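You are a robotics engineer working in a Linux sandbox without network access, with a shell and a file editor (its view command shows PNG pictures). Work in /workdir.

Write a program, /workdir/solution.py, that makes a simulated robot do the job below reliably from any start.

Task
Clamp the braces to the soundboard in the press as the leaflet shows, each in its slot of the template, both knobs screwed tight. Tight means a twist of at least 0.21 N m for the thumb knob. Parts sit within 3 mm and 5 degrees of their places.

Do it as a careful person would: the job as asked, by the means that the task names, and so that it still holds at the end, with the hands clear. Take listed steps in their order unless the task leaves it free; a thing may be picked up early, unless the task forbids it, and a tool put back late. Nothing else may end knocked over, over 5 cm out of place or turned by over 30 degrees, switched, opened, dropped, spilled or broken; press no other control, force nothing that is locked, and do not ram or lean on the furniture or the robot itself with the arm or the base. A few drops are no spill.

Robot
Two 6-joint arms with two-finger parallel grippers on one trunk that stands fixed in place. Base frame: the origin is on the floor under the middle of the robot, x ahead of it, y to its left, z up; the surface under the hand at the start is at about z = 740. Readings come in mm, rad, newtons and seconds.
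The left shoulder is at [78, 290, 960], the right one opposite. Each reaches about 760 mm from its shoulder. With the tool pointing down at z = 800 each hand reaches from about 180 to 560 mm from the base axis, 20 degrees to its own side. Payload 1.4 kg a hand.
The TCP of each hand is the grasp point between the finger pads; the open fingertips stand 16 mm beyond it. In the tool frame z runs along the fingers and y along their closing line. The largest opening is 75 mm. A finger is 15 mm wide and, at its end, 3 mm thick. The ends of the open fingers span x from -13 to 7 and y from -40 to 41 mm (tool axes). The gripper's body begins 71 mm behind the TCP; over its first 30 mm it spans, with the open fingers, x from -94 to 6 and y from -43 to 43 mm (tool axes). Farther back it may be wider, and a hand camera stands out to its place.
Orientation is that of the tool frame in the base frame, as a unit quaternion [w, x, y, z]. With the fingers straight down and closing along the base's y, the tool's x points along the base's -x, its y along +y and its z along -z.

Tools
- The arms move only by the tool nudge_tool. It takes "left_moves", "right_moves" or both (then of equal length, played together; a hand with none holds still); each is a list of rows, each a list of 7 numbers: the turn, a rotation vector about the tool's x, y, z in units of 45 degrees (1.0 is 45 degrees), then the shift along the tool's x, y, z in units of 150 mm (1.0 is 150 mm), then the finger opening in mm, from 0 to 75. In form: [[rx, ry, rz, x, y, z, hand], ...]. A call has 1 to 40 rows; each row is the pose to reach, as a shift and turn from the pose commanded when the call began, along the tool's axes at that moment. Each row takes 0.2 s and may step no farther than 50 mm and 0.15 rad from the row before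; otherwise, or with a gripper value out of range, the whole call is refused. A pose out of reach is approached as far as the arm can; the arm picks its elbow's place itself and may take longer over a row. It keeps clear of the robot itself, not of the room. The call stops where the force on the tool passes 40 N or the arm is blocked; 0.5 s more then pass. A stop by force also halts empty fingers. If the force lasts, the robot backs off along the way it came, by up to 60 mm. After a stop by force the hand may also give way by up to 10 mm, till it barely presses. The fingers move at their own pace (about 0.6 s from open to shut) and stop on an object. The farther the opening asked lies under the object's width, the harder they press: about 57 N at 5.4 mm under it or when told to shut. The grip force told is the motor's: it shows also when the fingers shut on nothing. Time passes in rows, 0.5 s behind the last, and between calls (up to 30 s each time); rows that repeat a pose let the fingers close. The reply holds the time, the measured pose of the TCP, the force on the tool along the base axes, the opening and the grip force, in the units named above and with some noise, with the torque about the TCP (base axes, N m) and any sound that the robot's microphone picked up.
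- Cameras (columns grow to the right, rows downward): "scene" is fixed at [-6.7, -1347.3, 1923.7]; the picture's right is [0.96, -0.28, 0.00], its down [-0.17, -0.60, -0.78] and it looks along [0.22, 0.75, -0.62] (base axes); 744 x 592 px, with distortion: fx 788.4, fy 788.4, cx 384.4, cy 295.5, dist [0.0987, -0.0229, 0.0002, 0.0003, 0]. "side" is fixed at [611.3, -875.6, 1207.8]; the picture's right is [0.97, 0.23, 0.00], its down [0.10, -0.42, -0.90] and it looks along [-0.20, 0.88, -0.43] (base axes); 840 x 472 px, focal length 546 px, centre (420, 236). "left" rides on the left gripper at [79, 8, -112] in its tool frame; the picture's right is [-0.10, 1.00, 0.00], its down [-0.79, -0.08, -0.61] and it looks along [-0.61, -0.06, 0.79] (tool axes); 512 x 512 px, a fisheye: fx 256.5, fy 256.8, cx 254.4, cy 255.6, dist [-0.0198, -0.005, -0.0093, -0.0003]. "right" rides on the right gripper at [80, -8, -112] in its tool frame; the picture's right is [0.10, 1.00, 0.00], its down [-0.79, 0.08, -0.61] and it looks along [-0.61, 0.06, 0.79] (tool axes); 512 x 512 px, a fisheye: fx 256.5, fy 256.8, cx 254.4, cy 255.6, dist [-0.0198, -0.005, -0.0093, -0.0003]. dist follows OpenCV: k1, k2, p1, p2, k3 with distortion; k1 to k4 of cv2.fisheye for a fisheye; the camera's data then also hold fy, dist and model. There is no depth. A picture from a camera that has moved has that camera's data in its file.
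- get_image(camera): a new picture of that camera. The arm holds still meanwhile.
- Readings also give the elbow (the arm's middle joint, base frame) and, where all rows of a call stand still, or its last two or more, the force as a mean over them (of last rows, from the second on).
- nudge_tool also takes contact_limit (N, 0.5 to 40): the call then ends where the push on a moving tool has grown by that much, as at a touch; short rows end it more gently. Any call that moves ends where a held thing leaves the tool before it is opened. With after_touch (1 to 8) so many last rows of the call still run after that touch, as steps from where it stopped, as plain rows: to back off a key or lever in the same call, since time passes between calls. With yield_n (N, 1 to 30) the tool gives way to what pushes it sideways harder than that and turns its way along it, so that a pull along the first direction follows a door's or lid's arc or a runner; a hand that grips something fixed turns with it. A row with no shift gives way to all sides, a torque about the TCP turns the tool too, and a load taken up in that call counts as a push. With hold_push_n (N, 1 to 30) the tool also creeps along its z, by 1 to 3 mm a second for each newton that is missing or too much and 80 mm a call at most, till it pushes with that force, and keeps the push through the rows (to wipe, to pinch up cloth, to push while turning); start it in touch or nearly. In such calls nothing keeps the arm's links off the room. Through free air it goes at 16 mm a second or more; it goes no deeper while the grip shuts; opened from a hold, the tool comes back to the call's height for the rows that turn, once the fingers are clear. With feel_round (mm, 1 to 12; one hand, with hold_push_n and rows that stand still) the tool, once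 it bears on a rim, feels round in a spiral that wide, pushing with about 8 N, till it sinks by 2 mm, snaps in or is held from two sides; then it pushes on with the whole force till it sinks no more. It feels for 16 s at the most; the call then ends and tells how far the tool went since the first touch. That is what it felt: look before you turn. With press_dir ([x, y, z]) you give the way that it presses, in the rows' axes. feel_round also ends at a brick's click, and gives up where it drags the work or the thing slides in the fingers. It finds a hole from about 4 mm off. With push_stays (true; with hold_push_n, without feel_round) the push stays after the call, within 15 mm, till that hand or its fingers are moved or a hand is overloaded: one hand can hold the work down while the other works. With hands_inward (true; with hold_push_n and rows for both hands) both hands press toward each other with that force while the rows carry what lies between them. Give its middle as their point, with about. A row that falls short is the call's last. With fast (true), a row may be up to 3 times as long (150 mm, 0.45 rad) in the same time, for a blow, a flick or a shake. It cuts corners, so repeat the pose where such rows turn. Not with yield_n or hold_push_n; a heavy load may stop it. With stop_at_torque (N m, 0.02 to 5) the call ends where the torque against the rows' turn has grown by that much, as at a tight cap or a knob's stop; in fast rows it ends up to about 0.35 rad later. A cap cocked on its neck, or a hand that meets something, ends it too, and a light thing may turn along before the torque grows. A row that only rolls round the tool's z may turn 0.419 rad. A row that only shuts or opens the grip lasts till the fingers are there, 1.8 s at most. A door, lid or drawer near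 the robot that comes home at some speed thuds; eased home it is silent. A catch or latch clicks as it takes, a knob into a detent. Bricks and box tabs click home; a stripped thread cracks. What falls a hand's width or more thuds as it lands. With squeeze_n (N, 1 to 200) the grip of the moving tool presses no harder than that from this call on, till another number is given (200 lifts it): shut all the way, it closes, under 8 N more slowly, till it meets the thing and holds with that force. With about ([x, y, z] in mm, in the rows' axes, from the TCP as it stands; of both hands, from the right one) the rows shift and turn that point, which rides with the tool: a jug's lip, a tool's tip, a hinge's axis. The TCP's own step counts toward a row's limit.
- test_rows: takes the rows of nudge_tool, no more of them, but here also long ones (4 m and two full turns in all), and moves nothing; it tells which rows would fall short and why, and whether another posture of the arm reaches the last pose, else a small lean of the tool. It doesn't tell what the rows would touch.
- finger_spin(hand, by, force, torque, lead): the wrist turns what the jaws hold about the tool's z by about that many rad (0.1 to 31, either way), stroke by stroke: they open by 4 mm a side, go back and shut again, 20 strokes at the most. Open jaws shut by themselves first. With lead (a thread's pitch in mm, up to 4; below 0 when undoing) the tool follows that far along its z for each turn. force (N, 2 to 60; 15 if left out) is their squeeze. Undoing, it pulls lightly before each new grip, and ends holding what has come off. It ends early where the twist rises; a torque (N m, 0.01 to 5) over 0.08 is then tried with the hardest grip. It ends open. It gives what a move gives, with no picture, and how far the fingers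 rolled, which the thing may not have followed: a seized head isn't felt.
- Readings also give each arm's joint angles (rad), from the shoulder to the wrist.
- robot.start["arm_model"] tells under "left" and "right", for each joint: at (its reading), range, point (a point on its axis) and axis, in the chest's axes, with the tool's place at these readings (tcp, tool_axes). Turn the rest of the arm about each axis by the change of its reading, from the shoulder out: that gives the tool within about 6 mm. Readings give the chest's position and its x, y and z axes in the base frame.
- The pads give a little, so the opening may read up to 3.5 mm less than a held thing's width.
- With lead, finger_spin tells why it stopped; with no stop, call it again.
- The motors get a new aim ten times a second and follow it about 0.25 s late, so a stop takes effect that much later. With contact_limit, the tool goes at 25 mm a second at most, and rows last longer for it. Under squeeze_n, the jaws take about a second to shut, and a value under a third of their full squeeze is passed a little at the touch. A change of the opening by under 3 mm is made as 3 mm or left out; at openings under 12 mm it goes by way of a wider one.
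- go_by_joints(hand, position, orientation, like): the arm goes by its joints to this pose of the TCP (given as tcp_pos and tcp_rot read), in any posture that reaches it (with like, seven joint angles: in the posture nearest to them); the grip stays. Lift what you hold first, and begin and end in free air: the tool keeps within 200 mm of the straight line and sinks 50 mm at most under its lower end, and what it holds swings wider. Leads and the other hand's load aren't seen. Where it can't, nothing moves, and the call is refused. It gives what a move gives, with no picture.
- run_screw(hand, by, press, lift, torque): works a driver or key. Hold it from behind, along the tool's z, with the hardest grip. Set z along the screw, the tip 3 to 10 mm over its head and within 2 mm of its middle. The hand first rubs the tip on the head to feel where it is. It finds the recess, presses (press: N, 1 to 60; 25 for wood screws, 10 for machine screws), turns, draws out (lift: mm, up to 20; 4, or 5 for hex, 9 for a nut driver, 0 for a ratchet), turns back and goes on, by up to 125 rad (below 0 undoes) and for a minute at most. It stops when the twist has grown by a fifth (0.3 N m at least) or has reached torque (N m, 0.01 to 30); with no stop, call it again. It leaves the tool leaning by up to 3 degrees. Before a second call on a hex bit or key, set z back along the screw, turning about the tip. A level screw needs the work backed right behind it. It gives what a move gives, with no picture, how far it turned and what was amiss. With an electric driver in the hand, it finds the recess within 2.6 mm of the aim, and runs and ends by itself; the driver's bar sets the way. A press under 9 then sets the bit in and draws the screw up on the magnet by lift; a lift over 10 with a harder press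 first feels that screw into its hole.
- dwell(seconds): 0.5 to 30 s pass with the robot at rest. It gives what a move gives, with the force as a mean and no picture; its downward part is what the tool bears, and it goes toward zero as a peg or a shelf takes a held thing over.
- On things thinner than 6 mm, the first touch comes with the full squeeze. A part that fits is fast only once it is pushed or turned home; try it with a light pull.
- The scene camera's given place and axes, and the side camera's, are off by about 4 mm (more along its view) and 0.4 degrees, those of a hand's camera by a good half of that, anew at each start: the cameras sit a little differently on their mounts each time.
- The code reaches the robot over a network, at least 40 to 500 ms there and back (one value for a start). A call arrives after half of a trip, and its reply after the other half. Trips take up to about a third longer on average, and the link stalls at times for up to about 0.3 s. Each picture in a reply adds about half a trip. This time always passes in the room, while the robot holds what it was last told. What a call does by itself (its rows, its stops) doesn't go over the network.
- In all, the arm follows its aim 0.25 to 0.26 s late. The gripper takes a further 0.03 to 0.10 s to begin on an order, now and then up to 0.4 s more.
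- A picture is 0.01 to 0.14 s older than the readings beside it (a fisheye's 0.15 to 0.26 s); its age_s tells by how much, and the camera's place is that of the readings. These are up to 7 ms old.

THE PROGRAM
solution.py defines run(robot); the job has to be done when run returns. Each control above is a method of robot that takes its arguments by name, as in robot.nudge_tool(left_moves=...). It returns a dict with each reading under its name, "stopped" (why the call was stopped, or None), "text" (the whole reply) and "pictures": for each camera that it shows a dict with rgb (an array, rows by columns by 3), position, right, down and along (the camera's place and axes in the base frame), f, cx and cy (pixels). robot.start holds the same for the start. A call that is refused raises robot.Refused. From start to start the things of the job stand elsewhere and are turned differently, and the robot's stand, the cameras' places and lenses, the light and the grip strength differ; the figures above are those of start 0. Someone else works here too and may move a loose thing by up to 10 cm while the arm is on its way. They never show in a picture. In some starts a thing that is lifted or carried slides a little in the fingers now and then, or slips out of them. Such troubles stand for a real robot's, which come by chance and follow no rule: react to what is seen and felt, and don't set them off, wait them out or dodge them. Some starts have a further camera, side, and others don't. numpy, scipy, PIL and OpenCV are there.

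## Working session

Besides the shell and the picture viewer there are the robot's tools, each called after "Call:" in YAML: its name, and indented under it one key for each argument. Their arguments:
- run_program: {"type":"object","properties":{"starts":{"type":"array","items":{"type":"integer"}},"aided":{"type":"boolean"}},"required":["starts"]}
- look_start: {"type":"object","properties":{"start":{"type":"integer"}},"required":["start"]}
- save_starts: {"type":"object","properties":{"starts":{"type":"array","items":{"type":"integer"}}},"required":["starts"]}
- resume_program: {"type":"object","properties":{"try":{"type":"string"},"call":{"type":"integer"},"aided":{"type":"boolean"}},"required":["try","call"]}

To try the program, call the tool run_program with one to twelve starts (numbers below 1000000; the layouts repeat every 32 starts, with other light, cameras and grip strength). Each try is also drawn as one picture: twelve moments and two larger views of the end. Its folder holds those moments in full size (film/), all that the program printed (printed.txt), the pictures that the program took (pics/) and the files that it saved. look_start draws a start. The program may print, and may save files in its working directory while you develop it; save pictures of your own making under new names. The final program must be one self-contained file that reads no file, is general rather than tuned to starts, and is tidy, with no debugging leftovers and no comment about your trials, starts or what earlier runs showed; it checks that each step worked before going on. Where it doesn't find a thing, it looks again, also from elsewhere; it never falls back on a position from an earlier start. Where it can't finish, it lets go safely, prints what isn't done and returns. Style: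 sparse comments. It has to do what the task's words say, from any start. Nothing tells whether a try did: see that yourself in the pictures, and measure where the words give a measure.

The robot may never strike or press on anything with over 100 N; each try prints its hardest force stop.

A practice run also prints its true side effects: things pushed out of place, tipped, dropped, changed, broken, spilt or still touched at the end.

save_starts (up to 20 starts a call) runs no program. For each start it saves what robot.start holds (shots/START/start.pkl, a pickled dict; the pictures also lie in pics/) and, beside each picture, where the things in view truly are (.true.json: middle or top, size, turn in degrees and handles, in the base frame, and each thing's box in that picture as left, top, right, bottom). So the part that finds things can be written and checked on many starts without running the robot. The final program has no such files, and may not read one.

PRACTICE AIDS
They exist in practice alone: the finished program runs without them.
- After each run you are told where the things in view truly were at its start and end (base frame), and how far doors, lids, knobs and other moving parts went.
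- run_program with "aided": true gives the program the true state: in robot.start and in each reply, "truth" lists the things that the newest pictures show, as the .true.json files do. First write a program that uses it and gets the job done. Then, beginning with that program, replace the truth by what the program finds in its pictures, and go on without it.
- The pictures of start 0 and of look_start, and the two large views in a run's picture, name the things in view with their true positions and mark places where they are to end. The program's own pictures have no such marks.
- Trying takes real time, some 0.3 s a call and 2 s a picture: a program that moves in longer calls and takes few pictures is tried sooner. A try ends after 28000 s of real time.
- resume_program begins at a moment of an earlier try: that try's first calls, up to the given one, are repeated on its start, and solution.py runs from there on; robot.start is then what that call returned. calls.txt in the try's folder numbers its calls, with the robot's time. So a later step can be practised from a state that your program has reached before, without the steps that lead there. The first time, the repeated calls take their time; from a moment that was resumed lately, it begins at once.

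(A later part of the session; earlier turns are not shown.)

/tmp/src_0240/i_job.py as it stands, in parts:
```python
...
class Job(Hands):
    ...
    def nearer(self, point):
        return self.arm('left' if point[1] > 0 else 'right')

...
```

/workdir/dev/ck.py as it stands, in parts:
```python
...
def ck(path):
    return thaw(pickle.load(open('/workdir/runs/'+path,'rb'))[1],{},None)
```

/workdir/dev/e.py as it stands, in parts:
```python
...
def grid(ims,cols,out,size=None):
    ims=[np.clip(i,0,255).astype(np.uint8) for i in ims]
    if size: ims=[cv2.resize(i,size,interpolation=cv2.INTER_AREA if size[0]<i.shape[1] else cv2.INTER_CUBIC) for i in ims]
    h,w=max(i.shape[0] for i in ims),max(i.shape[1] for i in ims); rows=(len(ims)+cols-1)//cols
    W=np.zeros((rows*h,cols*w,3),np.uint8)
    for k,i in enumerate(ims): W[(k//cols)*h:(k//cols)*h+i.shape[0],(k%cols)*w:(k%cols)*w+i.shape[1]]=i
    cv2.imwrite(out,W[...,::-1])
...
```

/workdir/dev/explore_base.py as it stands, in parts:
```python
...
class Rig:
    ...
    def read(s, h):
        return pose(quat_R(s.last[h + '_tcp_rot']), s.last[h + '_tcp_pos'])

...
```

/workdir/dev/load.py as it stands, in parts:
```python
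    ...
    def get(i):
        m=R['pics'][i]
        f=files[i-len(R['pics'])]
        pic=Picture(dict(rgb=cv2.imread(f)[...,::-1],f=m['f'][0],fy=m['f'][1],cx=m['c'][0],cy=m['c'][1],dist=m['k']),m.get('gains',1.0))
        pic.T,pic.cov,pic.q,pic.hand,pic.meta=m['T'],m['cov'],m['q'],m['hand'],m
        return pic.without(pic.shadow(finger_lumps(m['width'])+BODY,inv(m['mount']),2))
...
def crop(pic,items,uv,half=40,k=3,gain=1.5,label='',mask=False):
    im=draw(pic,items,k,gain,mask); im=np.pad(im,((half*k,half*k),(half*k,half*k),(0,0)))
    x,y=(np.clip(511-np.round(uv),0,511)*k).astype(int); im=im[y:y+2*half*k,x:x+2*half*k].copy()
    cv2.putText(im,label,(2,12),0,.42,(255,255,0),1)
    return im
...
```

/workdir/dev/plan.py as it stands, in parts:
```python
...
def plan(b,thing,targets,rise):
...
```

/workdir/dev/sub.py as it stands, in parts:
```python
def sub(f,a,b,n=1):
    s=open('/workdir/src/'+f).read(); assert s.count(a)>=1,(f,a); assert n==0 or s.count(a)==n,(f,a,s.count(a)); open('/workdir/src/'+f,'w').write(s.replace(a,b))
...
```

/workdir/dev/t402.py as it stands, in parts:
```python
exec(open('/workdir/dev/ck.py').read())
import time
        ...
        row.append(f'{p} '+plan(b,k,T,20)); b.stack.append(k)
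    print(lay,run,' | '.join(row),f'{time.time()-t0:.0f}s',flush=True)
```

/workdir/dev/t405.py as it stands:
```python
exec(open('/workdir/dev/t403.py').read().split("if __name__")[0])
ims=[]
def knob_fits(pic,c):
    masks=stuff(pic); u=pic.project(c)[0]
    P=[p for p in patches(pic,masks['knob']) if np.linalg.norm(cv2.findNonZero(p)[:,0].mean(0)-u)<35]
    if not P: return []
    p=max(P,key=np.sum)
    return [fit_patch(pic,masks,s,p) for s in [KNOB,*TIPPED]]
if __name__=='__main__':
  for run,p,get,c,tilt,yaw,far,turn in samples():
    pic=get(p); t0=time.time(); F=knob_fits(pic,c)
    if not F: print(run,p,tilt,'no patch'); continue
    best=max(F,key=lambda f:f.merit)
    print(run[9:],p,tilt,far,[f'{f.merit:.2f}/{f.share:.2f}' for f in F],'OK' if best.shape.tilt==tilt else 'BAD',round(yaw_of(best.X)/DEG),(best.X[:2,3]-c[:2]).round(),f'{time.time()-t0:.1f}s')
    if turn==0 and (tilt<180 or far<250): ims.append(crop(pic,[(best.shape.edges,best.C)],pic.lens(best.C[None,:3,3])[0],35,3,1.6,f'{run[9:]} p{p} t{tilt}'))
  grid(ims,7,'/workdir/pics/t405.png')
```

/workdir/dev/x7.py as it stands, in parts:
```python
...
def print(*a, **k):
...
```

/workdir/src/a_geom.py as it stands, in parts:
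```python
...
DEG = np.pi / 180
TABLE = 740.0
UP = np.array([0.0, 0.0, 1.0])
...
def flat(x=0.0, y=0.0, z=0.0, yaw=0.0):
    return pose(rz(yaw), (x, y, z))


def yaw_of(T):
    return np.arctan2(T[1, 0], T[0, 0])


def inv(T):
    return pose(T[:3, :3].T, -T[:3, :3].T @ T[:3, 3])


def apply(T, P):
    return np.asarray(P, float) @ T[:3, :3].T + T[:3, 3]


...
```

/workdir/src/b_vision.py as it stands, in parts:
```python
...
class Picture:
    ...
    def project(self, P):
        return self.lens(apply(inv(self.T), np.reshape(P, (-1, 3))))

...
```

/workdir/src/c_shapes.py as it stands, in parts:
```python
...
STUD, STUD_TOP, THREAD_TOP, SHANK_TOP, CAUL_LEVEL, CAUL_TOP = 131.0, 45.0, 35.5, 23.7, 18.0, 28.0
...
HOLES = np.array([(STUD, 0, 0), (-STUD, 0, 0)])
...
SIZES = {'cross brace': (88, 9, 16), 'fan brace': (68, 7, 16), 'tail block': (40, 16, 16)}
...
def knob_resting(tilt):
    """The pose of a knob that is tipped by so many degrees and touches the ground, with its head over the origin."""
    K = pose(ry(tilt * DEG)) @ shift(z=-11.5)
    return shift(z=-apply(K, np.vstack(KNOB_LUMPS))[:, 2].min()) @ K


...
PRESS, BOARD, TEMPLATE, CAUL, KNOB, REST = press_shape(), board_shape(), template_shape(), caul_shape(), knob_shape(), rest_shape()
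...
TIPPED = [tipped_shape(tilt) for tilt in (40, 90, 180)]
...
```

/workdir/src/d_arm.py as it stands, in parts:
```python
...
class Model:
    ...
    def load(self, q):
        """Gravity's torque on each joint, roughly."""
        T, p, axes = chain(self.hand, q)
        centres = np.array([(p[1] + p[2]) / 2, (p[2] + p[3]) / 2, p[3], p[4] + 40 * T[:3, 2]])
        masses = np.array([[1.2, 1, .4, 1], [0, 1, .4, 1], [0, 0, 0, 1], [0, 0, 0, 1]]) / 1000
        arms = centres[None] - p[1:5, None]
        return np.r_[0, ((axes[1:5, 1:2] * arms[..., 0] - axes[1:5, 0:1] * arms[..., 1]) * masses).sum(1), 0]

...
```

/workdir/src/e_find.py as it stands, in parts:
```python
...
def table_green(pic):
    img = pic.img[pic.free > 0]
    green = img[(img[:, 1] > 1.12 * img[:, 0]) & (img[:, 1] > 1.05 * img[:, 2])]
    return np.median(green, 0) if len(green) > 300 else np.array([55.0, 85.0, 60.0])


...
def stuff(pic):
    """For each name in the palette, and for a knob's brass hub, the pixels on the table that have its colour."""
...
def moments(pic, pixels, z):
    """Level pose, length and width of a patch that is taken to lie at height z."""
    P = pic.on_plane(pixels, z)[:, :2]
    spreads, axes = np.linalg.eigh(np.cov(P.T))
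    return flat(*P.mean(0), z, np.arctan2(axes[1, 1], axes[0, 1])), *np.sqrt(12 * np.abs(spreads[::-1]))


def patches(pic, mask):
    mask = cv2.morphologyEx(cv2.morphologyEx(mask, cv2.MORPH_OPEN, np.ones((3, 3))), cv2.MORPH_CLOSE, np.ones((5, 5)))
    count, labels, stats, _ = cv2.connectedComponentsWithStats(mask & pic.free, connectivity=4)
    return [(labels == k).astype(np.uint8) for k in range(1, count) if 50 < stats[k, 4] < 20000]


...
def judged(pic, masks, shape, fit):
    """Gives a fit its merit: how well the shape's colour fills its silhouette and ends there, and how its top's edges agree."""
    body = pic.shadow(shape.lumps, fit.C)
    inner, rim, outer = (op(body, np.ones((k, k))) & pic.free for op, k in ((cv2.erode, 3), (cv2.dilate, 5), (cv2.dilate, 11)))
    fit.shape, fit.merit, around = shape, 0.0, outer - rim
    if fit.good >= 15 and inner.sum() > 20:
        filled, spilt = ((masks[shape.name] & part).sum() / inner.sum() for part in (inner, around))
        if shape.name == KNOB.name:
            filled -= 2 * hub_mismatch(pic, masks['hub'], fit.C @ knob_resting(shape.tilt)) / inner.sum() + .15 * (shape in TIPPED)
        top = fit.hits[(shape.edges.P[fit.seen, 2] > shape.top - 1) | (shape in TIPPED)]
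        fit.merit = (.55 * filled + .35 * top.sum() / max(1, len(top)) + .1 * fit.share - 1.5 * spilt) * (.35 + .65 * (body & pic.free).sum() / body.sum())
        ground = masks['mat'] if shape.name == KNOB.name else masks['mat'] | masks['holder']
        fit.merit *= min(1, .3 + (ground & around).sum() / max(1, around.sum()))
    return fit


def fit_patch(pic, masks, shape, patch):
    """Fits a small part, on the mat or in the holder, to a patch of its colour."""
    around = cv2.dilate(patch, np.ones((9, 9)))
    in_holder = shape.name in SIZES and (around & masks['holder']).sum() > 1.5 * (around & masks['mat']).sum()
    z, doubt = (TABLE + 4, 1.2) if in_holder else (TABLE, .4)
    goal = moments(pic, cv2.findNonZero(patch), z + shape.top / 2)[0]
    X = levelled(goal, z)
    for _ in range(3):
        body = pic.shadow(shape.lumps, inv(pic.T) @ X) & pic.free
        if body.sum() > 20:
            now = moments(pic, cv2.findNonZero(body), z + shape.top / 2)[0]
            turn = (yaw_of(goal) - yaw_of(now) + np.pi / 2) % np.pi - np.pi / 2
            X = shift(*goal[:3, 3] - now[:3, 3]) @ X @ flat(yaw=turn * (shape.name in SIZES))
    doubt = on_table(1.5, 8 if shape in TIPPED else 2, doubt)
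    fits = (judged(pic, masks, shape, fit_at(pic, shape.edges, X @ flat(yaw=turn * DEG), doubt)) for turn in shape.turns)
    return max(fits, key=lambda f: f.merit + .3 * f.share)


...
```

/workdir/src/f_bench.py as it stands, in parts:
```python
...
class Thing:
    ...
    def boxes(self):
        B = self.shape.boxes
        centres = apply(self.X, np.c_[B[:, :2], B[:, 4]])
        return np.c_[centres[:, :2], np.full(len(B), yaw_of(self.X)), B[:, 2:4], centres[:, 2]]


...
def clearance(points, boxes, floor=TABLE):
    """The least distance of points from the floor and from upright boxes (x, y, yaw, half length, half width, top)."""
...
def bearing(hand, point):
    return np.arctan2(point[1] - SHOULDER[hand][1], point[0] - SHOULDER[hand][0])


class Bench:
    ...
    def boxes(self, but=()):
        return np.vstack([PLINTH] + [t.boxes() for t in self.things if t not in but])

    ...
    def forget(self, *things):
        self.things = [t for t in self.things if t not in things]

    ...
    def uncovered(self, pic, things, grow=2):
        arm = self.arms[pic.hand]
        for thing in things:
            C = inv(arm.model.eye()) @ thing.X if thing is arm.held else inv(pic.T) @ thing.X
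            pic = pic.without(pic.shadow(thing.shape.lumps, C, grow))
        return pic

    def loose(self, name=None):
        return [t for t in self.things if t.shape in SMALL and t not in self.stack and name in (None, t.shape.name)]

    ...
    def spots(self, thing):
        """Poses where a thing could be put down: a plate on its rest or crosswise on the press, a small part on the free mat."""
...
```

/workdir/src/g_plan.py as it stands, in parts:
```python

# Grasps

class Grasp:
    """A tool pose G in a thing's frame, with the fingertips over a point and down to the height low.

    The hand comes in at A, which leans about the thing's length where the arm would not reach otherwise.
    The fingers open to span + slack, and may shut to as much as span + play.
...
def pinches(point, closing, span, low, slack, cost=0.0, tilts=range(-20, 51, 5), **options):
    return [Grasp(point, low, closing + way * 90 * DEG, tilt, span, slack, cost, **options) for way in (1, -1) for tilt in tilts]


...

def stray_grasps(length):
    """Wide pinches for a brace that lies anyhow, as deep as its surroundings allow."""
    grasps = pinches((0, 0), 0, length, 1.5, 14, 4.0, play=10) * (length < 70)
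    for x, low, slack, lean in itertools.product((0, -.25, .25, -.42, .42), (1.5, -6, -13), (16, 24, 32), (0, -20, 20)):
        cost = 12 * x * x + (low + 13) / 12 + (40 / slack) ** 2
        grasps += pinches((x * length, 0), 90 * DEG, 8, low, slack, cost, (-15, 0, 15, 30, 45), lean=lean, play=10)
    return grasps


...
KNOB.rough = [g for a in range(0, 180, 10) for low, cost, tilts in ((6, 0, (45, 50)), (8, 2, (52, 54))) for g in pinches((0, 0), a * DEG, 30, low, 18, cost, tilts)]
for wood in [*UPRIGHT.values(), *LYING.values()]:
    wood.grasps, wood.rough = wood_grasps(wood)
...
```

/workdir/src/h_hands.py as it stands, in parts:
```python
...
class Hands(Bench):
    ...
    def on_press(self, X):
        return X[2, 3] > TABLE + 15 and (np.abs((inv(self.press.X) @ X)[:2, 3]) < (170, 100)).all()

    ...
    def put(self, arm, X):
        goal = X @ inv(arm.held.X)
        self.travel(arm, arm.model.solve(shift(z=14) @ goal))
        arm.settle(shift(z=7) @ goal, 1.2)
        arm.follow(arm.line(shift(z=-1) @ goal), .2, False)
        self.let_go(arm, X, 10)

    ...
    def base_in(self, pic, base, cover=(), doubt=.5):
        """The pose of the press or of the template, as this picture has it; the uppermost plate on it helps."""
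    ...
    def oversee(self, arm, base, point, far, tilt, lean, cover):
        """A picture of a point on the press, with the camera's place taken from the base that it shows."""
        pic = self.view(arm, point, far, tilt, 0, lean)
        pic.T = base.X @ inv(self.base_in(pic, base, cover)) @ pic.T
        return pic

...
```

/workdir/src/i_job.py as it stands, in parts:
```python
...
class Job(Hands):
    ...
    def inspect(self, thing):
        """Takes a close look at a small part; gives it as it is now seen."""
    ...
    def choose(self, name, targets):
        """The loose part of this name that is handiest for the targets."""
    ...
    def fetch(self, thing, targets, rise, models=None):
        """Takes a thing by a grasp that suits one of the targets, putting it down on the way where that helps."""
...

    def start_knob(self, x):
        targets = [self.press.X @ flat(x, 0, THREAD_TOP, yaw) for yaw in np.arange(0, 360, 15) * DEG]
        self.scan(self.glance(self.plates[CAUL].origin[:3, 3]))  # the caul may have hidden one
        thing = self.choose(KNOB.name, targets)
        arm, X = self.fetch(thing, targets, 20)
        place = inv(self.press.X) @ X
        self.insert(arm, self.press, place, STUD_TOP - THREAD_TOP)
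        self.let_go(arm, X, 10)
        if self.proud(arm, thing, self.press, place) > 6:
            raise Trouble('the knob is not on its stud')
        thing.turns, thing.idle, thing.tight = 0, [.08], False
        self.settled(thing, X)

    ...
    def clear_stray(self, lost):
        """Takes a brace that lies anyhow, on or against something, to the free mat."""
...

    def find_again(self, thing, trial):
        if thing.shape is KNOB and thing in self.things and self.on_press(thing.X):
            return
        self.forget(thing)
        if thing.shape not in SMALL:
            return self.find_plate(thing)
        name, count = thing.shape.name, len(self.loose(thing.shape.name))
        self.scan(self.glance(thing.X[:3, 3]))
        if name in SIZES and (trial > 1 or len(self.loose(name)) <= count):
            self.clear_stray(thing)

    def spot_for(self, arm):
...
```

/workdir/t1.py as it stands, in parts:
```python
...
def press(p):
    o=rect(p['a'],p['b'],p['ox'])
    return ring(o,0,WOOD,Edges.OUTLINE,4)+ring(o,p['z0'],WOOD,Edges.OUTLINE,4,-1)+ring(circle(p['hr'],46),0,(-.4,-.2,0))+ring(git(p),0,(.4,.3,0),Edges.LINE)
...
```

```bash
cd /workdir; cat > dev/t409.py <<'E'
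import re,numpy as np
r=[]
for l in open('/tmp/c.txt'):
    m=[float(x) for x in re.findall(r"'(-?[\d.]+)/",l)]; t=int(l.split()[2]); k={40:1,90:2,180:3}[t]
    r.append((round(m[k],2),round(m[k]-max(m[:k]+m[k+1:]),2),l[:9]))
print(sorted(r)[:8]); print(sorted(r,key=lambda x:x[1])[:6])
E
sed -i 's/(np.abs(red - .5) < .17) \& (blue < -.58)/(np.abs(red - .46) < .2) \& (blue < -.47)/; s/+ .15 \* (shape in TIPPED)/+ .12 * (shape in TIPPED)/' src/e_find.py; python dev/t405.py > /tmp/c.txt; python dev/t409.py
python - <<'E'
exec(open('dev/sub.py').read())
sub('g_plan.py','''for wood in [''','''for tipped in TIPPED:
    tipped.grasps = pinches((0, 0), 90 * DEG, 30, max(.8, knob_resting(tipped.tilt)[2] @ (0, 0, 11.5, 1) - 7), 18, 0, range(-35, 51, 5))
for wood in [''')
sub('i_job.py','''    def start_knob(self, x):''','''    def right_knob(self, thing):
        """Turns a knob that has fallen over towards standing on its hub, as far as the wrist can at one go."""
        tilt = thing.shape.tilt
        turned = knob_resting(max(0, tilt - 80)) @ inv(knob_resting(tilt))
        self.put(*self.fetch(thing, [X @ turned for X in self.spots(thing)], 20))
        return self.inspect(thing)

    def start_knob(self, x):''')
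sub('i_job.py','''        thing = self.choose(KNOB.name, targets)
''','''        thing = self.choose(KNOB.name, targets)
        for _ in range(6):
            if thing.shape in TIPPED:
                thing = self.right_knob(thing)
''')
E
cat > dev/t410.py <<'E'
exec(open('/workdir/dev/ck.py').read())
b=ck('059_start360/ck_13.pkl'); b.__class__=Job; b.forget(*b.loose('knob'))
for shape in TIPPED:
  for xy in ((330,420),(560,430),(650,330),(330,0)):
    row=[]; t0=time.time()
    for yaw in range(0,360 if shape.tilt<180 else 180,45):
        k=Thing(shape,flat(*xy,TABLE,yaw*DEG)); turned = knob_resting(max(0, shape.tilt - 80)) @ inv(knob_resting(shape.tilt))
        row.append(plan(b,k,[X@turned for X in b.spots(k)],20).replace('(0,0)',''))
    print(shape.tilt,xy,' | '.join(row),f'{time.time()-t0:.0f}s',flush=True)
E
timeout 500 python dev/t410.py
```

```text
[(0.4, 0.0, '38 67 180'), (0.54, 0.12, '38 65 180'), (0.61, 0.2, '38 66 180'), (0.62, 0.27, '32 50 90 '), (0.66, 0.13, '32 49 90 '), (0.66, 0.27, '32 52 90 '), (0.66, 0.31, '42 46 90 '), (0.66, 0.36, '41 84 90 ')]
[(0.4, 0.0, '38 67 180'), (0.54, 0.12, '38 65 180'), (0.66, 0.13, '32 49 90 '), (0.67, 0.2, '38 64 180'), (0.61, 0.2, '38 66 180'), (0.81, 0.25, '47 51 40 ')]
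40 (330, 420) 0.1Lt0 | 0.1Lt0 | 0.0Lt0 | 0.1Lt5 | 0.1Lt5 | 0.1Lt5 | 0.1Lt5 | 0.0Lt0 2s
40 (560, 430) 0.4Lt20>0.0Lt0 | 0.4Lt25>0.1Lt0 | 0.7Lt-5>0.1Lt0 | 0.7Lt20 | 0.5Lt20 | 0.5Lt20 | 0.7Lt-5 | 0.5Lt25>0.1Lt0 10s
40 (650, 330) 0.7Lt35>0.1Lt0 | 1.0Lt40>0.1Lt0 | NONE | 1.7Lt40 | 1.1Lt35 | 1.5Lt40 | NONE | 1.1Lt45>0.1Lt0 8s
40 (330, 0) 0.1Lt0 | 0.1Lt0 | 0.1Rt5 | 0.1Rt0 | 0.1Lt5 | 0.1Lt0 | 0.1Lt5 | 0.1Rt0 2s
90 (330, 420) 50.0Lt0>50.0Lt0>50.0Lt0>50.0Lt0 | 50.0Lt0>50.0Lt0>50.0Lt0>50.0Lt0 | 50.0Lt0>50.0Lt0>50.0Lt0>50.0Lt0 | 50.0Lt0>50.1Lt0>50.1Lt0>50.0Lt0 | 50.1Lt0>50.1Lt0>50.1Lt0>50.0Lt0 | 50.1Lt0>50.1Lt0>50.1Lt0>50.0Lt0 | 50.0Lt0>50.1Lt0>50.1Lt0>50.0Lt0 | 50.0Lt0>50.0Lt0>50.0Lt0>50.0Lt0 208s
90 (560, 430) 50.3Lt20>50.1Lt0>50.0Lt0>50.0Lt0 | 50.3Lt25>50.1Lt0>50.0Lt0>50.0Lt0 | 50.6Lt-5>50.1Lt0>50.0Lt0>50.0Lt0 | 50.5Lt25>50.1Rt0>50.1Rt0>50.1Rt0 | 50.3Lt20>50.1Lt0>50.1Lt0>50.1Lt0 | 50.4Lt25>50.1Rt0>50.1Rt0>50.1Rt0 | 50.6Lt-5>50.0Lt0>50.0Lt0>50.0Lt0 | 50.5Lt25>50.1Lt0>50.0Lt0>50.0Lt0 209s
```

```bash
cd /workdir; python - <<'E'
exec(open('dev/sub.py').read())
sub('g_plan.py','''for tipped in TIPPED:
    tipped.grasps = pinches((0, 0), 90 * DEG, 30, max(.8, knob_resting(tipped.tilt)[2] @ (0, 0, 11.5, 1) - 7), 18, 0, range(-35, 51, 5))
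''','''for tipped in TIPPED:
    tipped.grasps, tipped.rough = tipped_grasps(tipped)
''')
sub('g_plan.py','''def stray_grasps(length):''','''def tipped_grasps(shape):
    """The grasps by which the wrist can turn a fallen knob up, and those that will do for moving it."""
    low, turn, tilts = max(.8, knob_resting(shape.tilt)[2] @ (0, 0, 11.5, 1) - 7), min(shape.tilt, TURN_UP), range(-28, 53, 4)
    turning = [Grasp((0, 0), low, heading, tilt, 30, 18) for heading, way in ((0, 1), (np.pi, -1)) for tilt in tilts if tilt + way * turn in tilts]
    return turning, pinches((0, 0), 90 * DEG, 30, low, 18, 0, tilts)


def stray_grasps(length):''')
sub('g_plan.py','''# Grasps

''','''# Grasps

TURN_UP = 76  # degrees by which one grasp can turn a knob about the closing line


''')
sub('i_job.py','max(0, tilt - 80)','max(0, tilt - TURN_UP)')
E
sed -i 's/shape.tilt - 80/shape.tilt - TURN_UP/' dev/t410.py; timeout 500 python dev/t410.py
```

```text
40 (330, 420) 0.1Lt0 | 0.1Lt0 | 0.0Lt0 | 0.1Lt0 | 0.2Lt12 | 0.2Lt12 | 0.2Lt12 | 0.0Lt0 2s
40 (560, 430) 0.9Lt12 | 0.9Lt12 | 1.3Lt12 | 0.7Lt20 | 0.5Lt20 | 0.5Lt20 | 0.7Lt-4 | 1.1Lt12 2s
40 (650, 330) 0.7Lt36>0.1Lt0 | 1.0Lt44>0.1Lt0 | NONE | 1.7Lt40 | 1.1Lt32 | 1.5Lt40 | NONE | 1.1Lt44>0.1Lt0 6s
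40 (330, 0) 0.1Lt4 | 0.1Lt0 | 0.1Rt4 | 0.1Rt0 | 0.2Lt12 | 0.1Lt0 | 0.1Lt4 | 0.1Rt0 2s
90 (330, 420) 1.9Lt-24 | 1.9Lt-24 | 1.8Lt-24 | 1.7Lt48 | 1.7Lt4>1.7Lt48 | 1.7Lt4>1.7Lt48 | 1.7Lt48 | 1.8Lt-24 3s
90 (560, 430) 2.0Lt24>1.7Rt48 | 2.0Lt24>1.7Rt48 | 2.3Lt-8>1.7Lt48 | 1.7Lt48 | 1.7Lt48 | 1.7Lt48 | 2.0Lt48 | 2.2Lt24>1.7Rt48 4s
90 (650, 330) 2.3Lt36>1.7Rt48 | 2.6Lt44>1.7Rt48 | NONE | 1.9Lt48 | 1.7Lt48 | 1.8Lt48 | NONE | 2.7Lt44>1.7Rt48 4s
90 (330, 0) 2.7Lt-24 | 1.9Lt-24 | 1.7Lt48 | 1.7Lt48 | 1.8Lt4>1.7Lt48 | 1.7Rt48 | 1.7Rt48 | 1.8Rt48 2s
180 (330, 420) 1.9Lt-24 | 1.9Lt-24 | 1.8Lt-24 | 1.7Lt48 1s
180 (560, 430) 2.0Lt24>1.7Rt48 | 2.0Lt24>1.7Rt48 | 2.3Lt-4>1.7Lt48 | 1.7Lt48 2s
180 (650, 330) 2.3Lt36>1.7Rt48 | 2.6Lt44>1.7Rt48 | NONE | 1.9Lt48 2s
180 (330, 0) 2.6Lt-24 | 1.9Lt-24 | 1.7Lt48 | 1.7Lt48 1s
```

```bash
cd /workdir; python - <<'E'
exec(open('dev/sub.py').read())
sub('i_job.py','''        turned = knob_resting(max(0, tilt - TURN_UP)) @ inv(knob_resting(tilt))
''','''        if tilt == 180:
            thing.X = flat(*thing.X[:3, 3], bearing(self.busy, thing.X[:3, 3]) + np.pi)
        turned = knob_resting(max(0, tilt - TURN_UP)) @ inv(knob_resting(tilt))
''')
sub('e_find.py','''def fit_patch(pic, masks, shape, patch):
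    """Fits a small part, on the mat or in the holder, to a patch of its colour."""
    around = cv2.dilate(patch, np.ones((9, 9)))
    in_holder = shape.name in SIZES and (around & masks['holder']).sum() > 1.5 * (around & masks['mat']).sum()
    z, doubt = (TABLE + 4, 1.2) if in_holder else (TABLE, .4)
''','''def fit_patch(pic, masks, shape, patch, ground=TABLE):
    """Fits a small part, on the ground or in the holder, to a patch of its colour."""
    around = cv2.dilate(patch, np.ones((9, 9)))
    in_holder = shape.name in SIZES and (around & masks['holder']).sum() > 1.5 * (around & masks['mat']).sum()
    z, doubt = (ground + 4, 1.2) if in_holder else (ground, .4)
''')
sub('i_job.py','''    def find_again(self, thing, trial):
        if thing.shape is KNOB and thing in self.things and self.on_press(thing.X):
            return
''','''    def knobs_on_press(self, pic):
        """Fits of the loose knobs that a picture shows on the caul or beside it on the press."""
        pic, masks, fits = self.uncovered(pic, [t for t in self.stack if t.shape is KNOB], 3), stuff(pic), []
        masks['knob'] &= masks['hub'] | (pic.img[..., 0] < .9 * table_green(pic)[1])
        masks['mat'] = 1 - masks['knob']
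        for patch in patches(pic, masks['knob']):
            X, length, width = moments(pic, cv2.findNonZero(patch), self.press.X[2, 3] + CAUL_TOP + 9)
            if self.on_press(X) and 15 < width and length < 55:
                z = self.press.X[2, 3] + CAUL_TOP * (clearance(X[None, :3, 3] - 12 * UP, self.plates[CAUL].boxes()) < 2)
                fits += [fit_patch(pic, masks, shape, patch, z) for shape in (KNOB, *TIPPED)]
        return [fit for fit in fits if fit.merit > .55]

    def find_on_press(self):
        for point in apply(self.press.X, .7 * HOLES + UP * CAUL_TOP):
            fits = self.knobs_on_press(self.oversee(self.nearer(point), self.press, point, 250, 10, 0, ()))
            if fits:
                best = max(fits, key=lambda f: f.merit)
                return self.things.append(Thing(best.shape, best.X))

    def find_again(self, thing, trial):
        if thing.shape is KNOB and thing in self.things and self.on_press(thing.X) and trial % 2:
            return
''')
sub('i_job.py','''        if name in SIZES and (trial > 1 or len(self.loose(name)) <= count):
            self.clear_stray(thing)
''','''        if trial > 1 or len(self.loose(name)) <= count:
            self.clear_stray(thing) if name in SIZES else self.find_on_press()
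''')
E
cat > dev/t411.py <<'E'
exec(open('/workdir/dev/st.py').read())
ims=[]
for run,ps in (('059_start360',(140,141,142,143,146,149)),('060_start360',(101,102,103,104,107,110))):
    b=ck('059_start360/ck_13.pkl'); b.__class__=Job; R,get=load(run)
    for p in ps:
        pic=get(p); pic.T=b.press.X@inv(b.base_in(pic,b.press,(),5))@pic.T
        F=b.knobs_on_press(pic); print(run,p,[(f.shape.tilt,round(f.merit,2),f.X[:3,3].round(),round(yaw_of(f.X)/DEG)) for f in F])
        F=sorted(F,key=lambda f:-f.merit)[:1]
        ims.append(crop(pic,[(f.shape.edges,f.C) for f in F],pic.project(apply(b.press.X,(-STUD,0,36)))[0],45,3,1.5,f'{run} {p}'))
grid(ims,6,'/workdir/pics/t411.png')
E
python dev/t411.py
```

```text
059_start360 140 [(40, np.float64(0.75), array([ 557., -126.,  792.]), 134), (90, np.float64(0.61), array([ 557., -126.,  792.]), 161)]
059_start360 141 [(40, np.float64(0.71), array([ 557., -127.,  792.]), 139), (90, np.float64(0.58), array([ 555., -126.,  791.]), 141)]
059_start360 142 [(0, np.float64(0.61), array([ 563., -135.,  792.]), 124), (40, np.float64(0.78), array([ 558., -127.,  792.]), 135), (90, np.float64(0.63), array([ 557., -126.,  792.]), 103)]
059_start360 143 [(0, np.float64(0.61), array([ 563., -135.,  791.]), 125), (40, np.float64(0.78), array([ 558., -128.,  791.]), 132), (90, np.float64(0.64), array([ 556., -126.,  791.]), 158)]
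059_start360 146 [(40, np.float64(0.73), array([ 557., -127.,  792.]), 123)]
059_start360 149 [(40, np.float64(0.72), array([ 557., -127.,  792.]), 118), (90, np.float64(0.57), array([ 557., -128.,  792.]), 154)]
060_start360 101 [(40, np.float64(0.8), array([ 557., -126.,  792.]), 137), (90, np.float64(0.64), array([ 557., -126.,  792.]), 157)]
060_start360 102 [(40, np.float64(0.7), array([ 557., -127.,  792.]), 136), (90, np.float64(0.59), array([ 554., -126.,  792.]), 156)]
060_start360 103 [(40, np.float64(0.68), array([ 557., -126.,  792.]), 131)]
060_start360 104 [(0, np.float64(0.62), array([ 562., -134.,  792.]), 121), (40, np.float64(0.79), array([ 558., -127.,  792.]), 127), (90, np.float64(0.7), array([ 557., -127.,  792.]), 157)]
060_start360 107 [(40, np.float64(0.75), array([ 557., -127.,  792.]), 119), (90, np.float64(0.6), array([ 558., -128.,  792.]), 151)]
060_start360 110 [(40, np.float64(0.75), array([ 557., -127.,  792.]), 118), (90, np.float64(0.61), array([ 557., -128.,  792.]), 152)]
```

View /workdir/pics/t411.png

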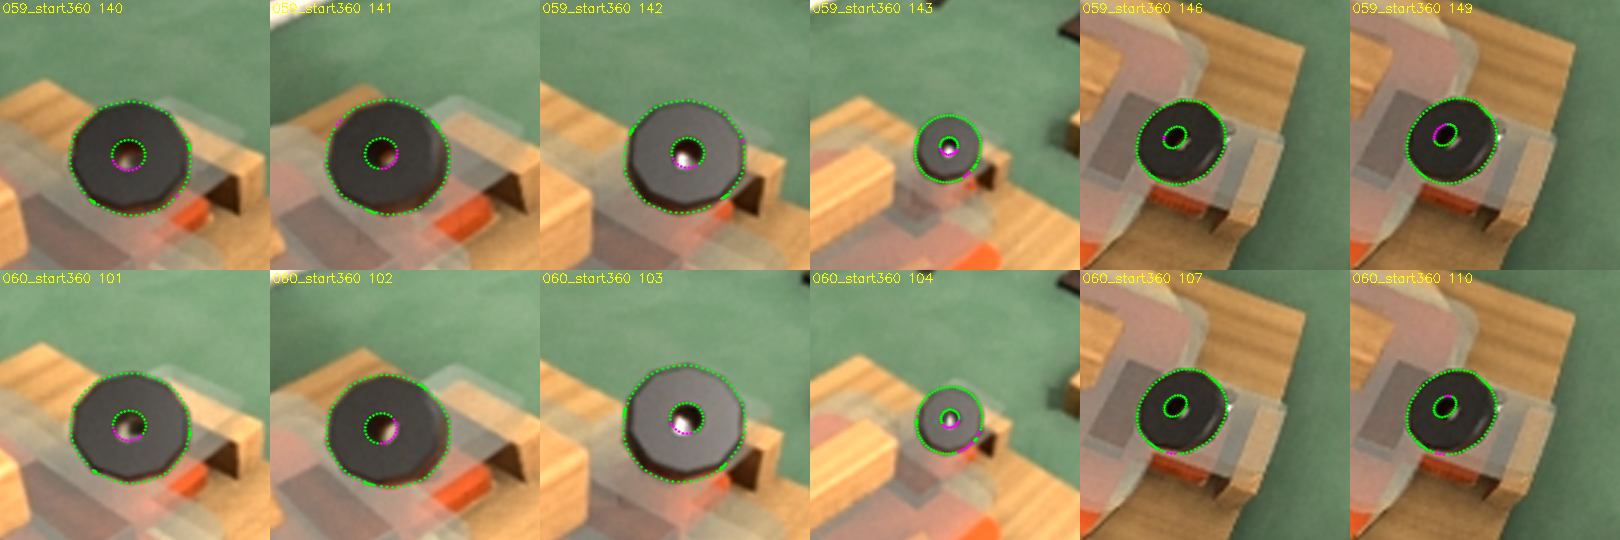

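```bash
cd /workdir; ls; ls src dev | head -150; wc -l src/*; cat mk.sh
```

```text
__pycache__
dev
mk.sh
old
pics
runs
shots
solution.py
src
start0
t1.py
t2.py
v1.png
dev:
armdata.pkl
caulset.py
checkset.py
ck.py
d.py
det.py
dett.py
drops.py
e.py
ex1.py
ex2.py
ex3.py
ex4.py
explore_base.py
gt.py
heldset.py
hook.py
ins.py
kin.py
knobbase.py
lay.py
load.py
masks75.pkl
matview.py
mount.pkl
parts_ba.pkl
pfit.py
plan.py
plot.py
press_ba.pkl
rakeplan.py
reach.py
src_before_knobs
st.py
stray2.py
strayev.py
strays.py
sub.py
t286.py
t286b.py
t292.py
t296.py
t296b.py
t308.py
t346.py
t350.py
t360.py
t400.py
t401.py
t402.py
t403.py
t404.py
t405.py
t406.py
t407.py
t408.py
t409.py
t410.py
t411.py
thold.py
tknob.py
tm2.py
tm3.py
tmount.py
topview.py
tr.sh
tscan.py
tsight.py
tvis.py
tvis2.py
unused.py
vis.py
x1.py
x10.py
x11.py
x13.py
x14.py
x15.py
x16.py
x17.py
x2.py
x3.py
x4.py
x5.py
x6.py
x7.py
x8.py
x9.py

src:
a_geom.py
b_vision.py
c_shapes.py
d_arm.py
e_find.py
f_bench.py
g_plan.py
h_hands.py
i_job.py
   188 src/a_geom.py
   207 src/b_vision.py
   187 src/c_shapes.py
   264 src/d_arm.py
   199 src/e_find.py
   208 src/f_bench.py
   219 src/g_plan.py
   331 src/h_hands.py
   400 src/i_job.py
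  2203 total
#!/bin/bash
# mk.sh [x7[,more]] [checkpoint]
cd /workdir; cat src/*.py > solution.py
if [ -n "$1" ]; then cat dev/hook.py >> solution.py; for f in ${1//,/ }; do cat dev/$f.py >> solution.py; done; fi
if [ -n "$2" ]; then python3 - "$2" <<'PY'
import sys,zlib,base64,pickle
d=open('runs/'+sys.argv[1],'rb').read(); print('resume at call',pickle.loads(d)[0])
open('solution.py','a').write('\nSTATE = %r\n'%base64.b64encode(zlib.compress(d)))
PY
fi
python3 -m py_compile solution.py && wc -l solution.py
python3 -m pyflakes solution.py 2>/dev/null | head
```

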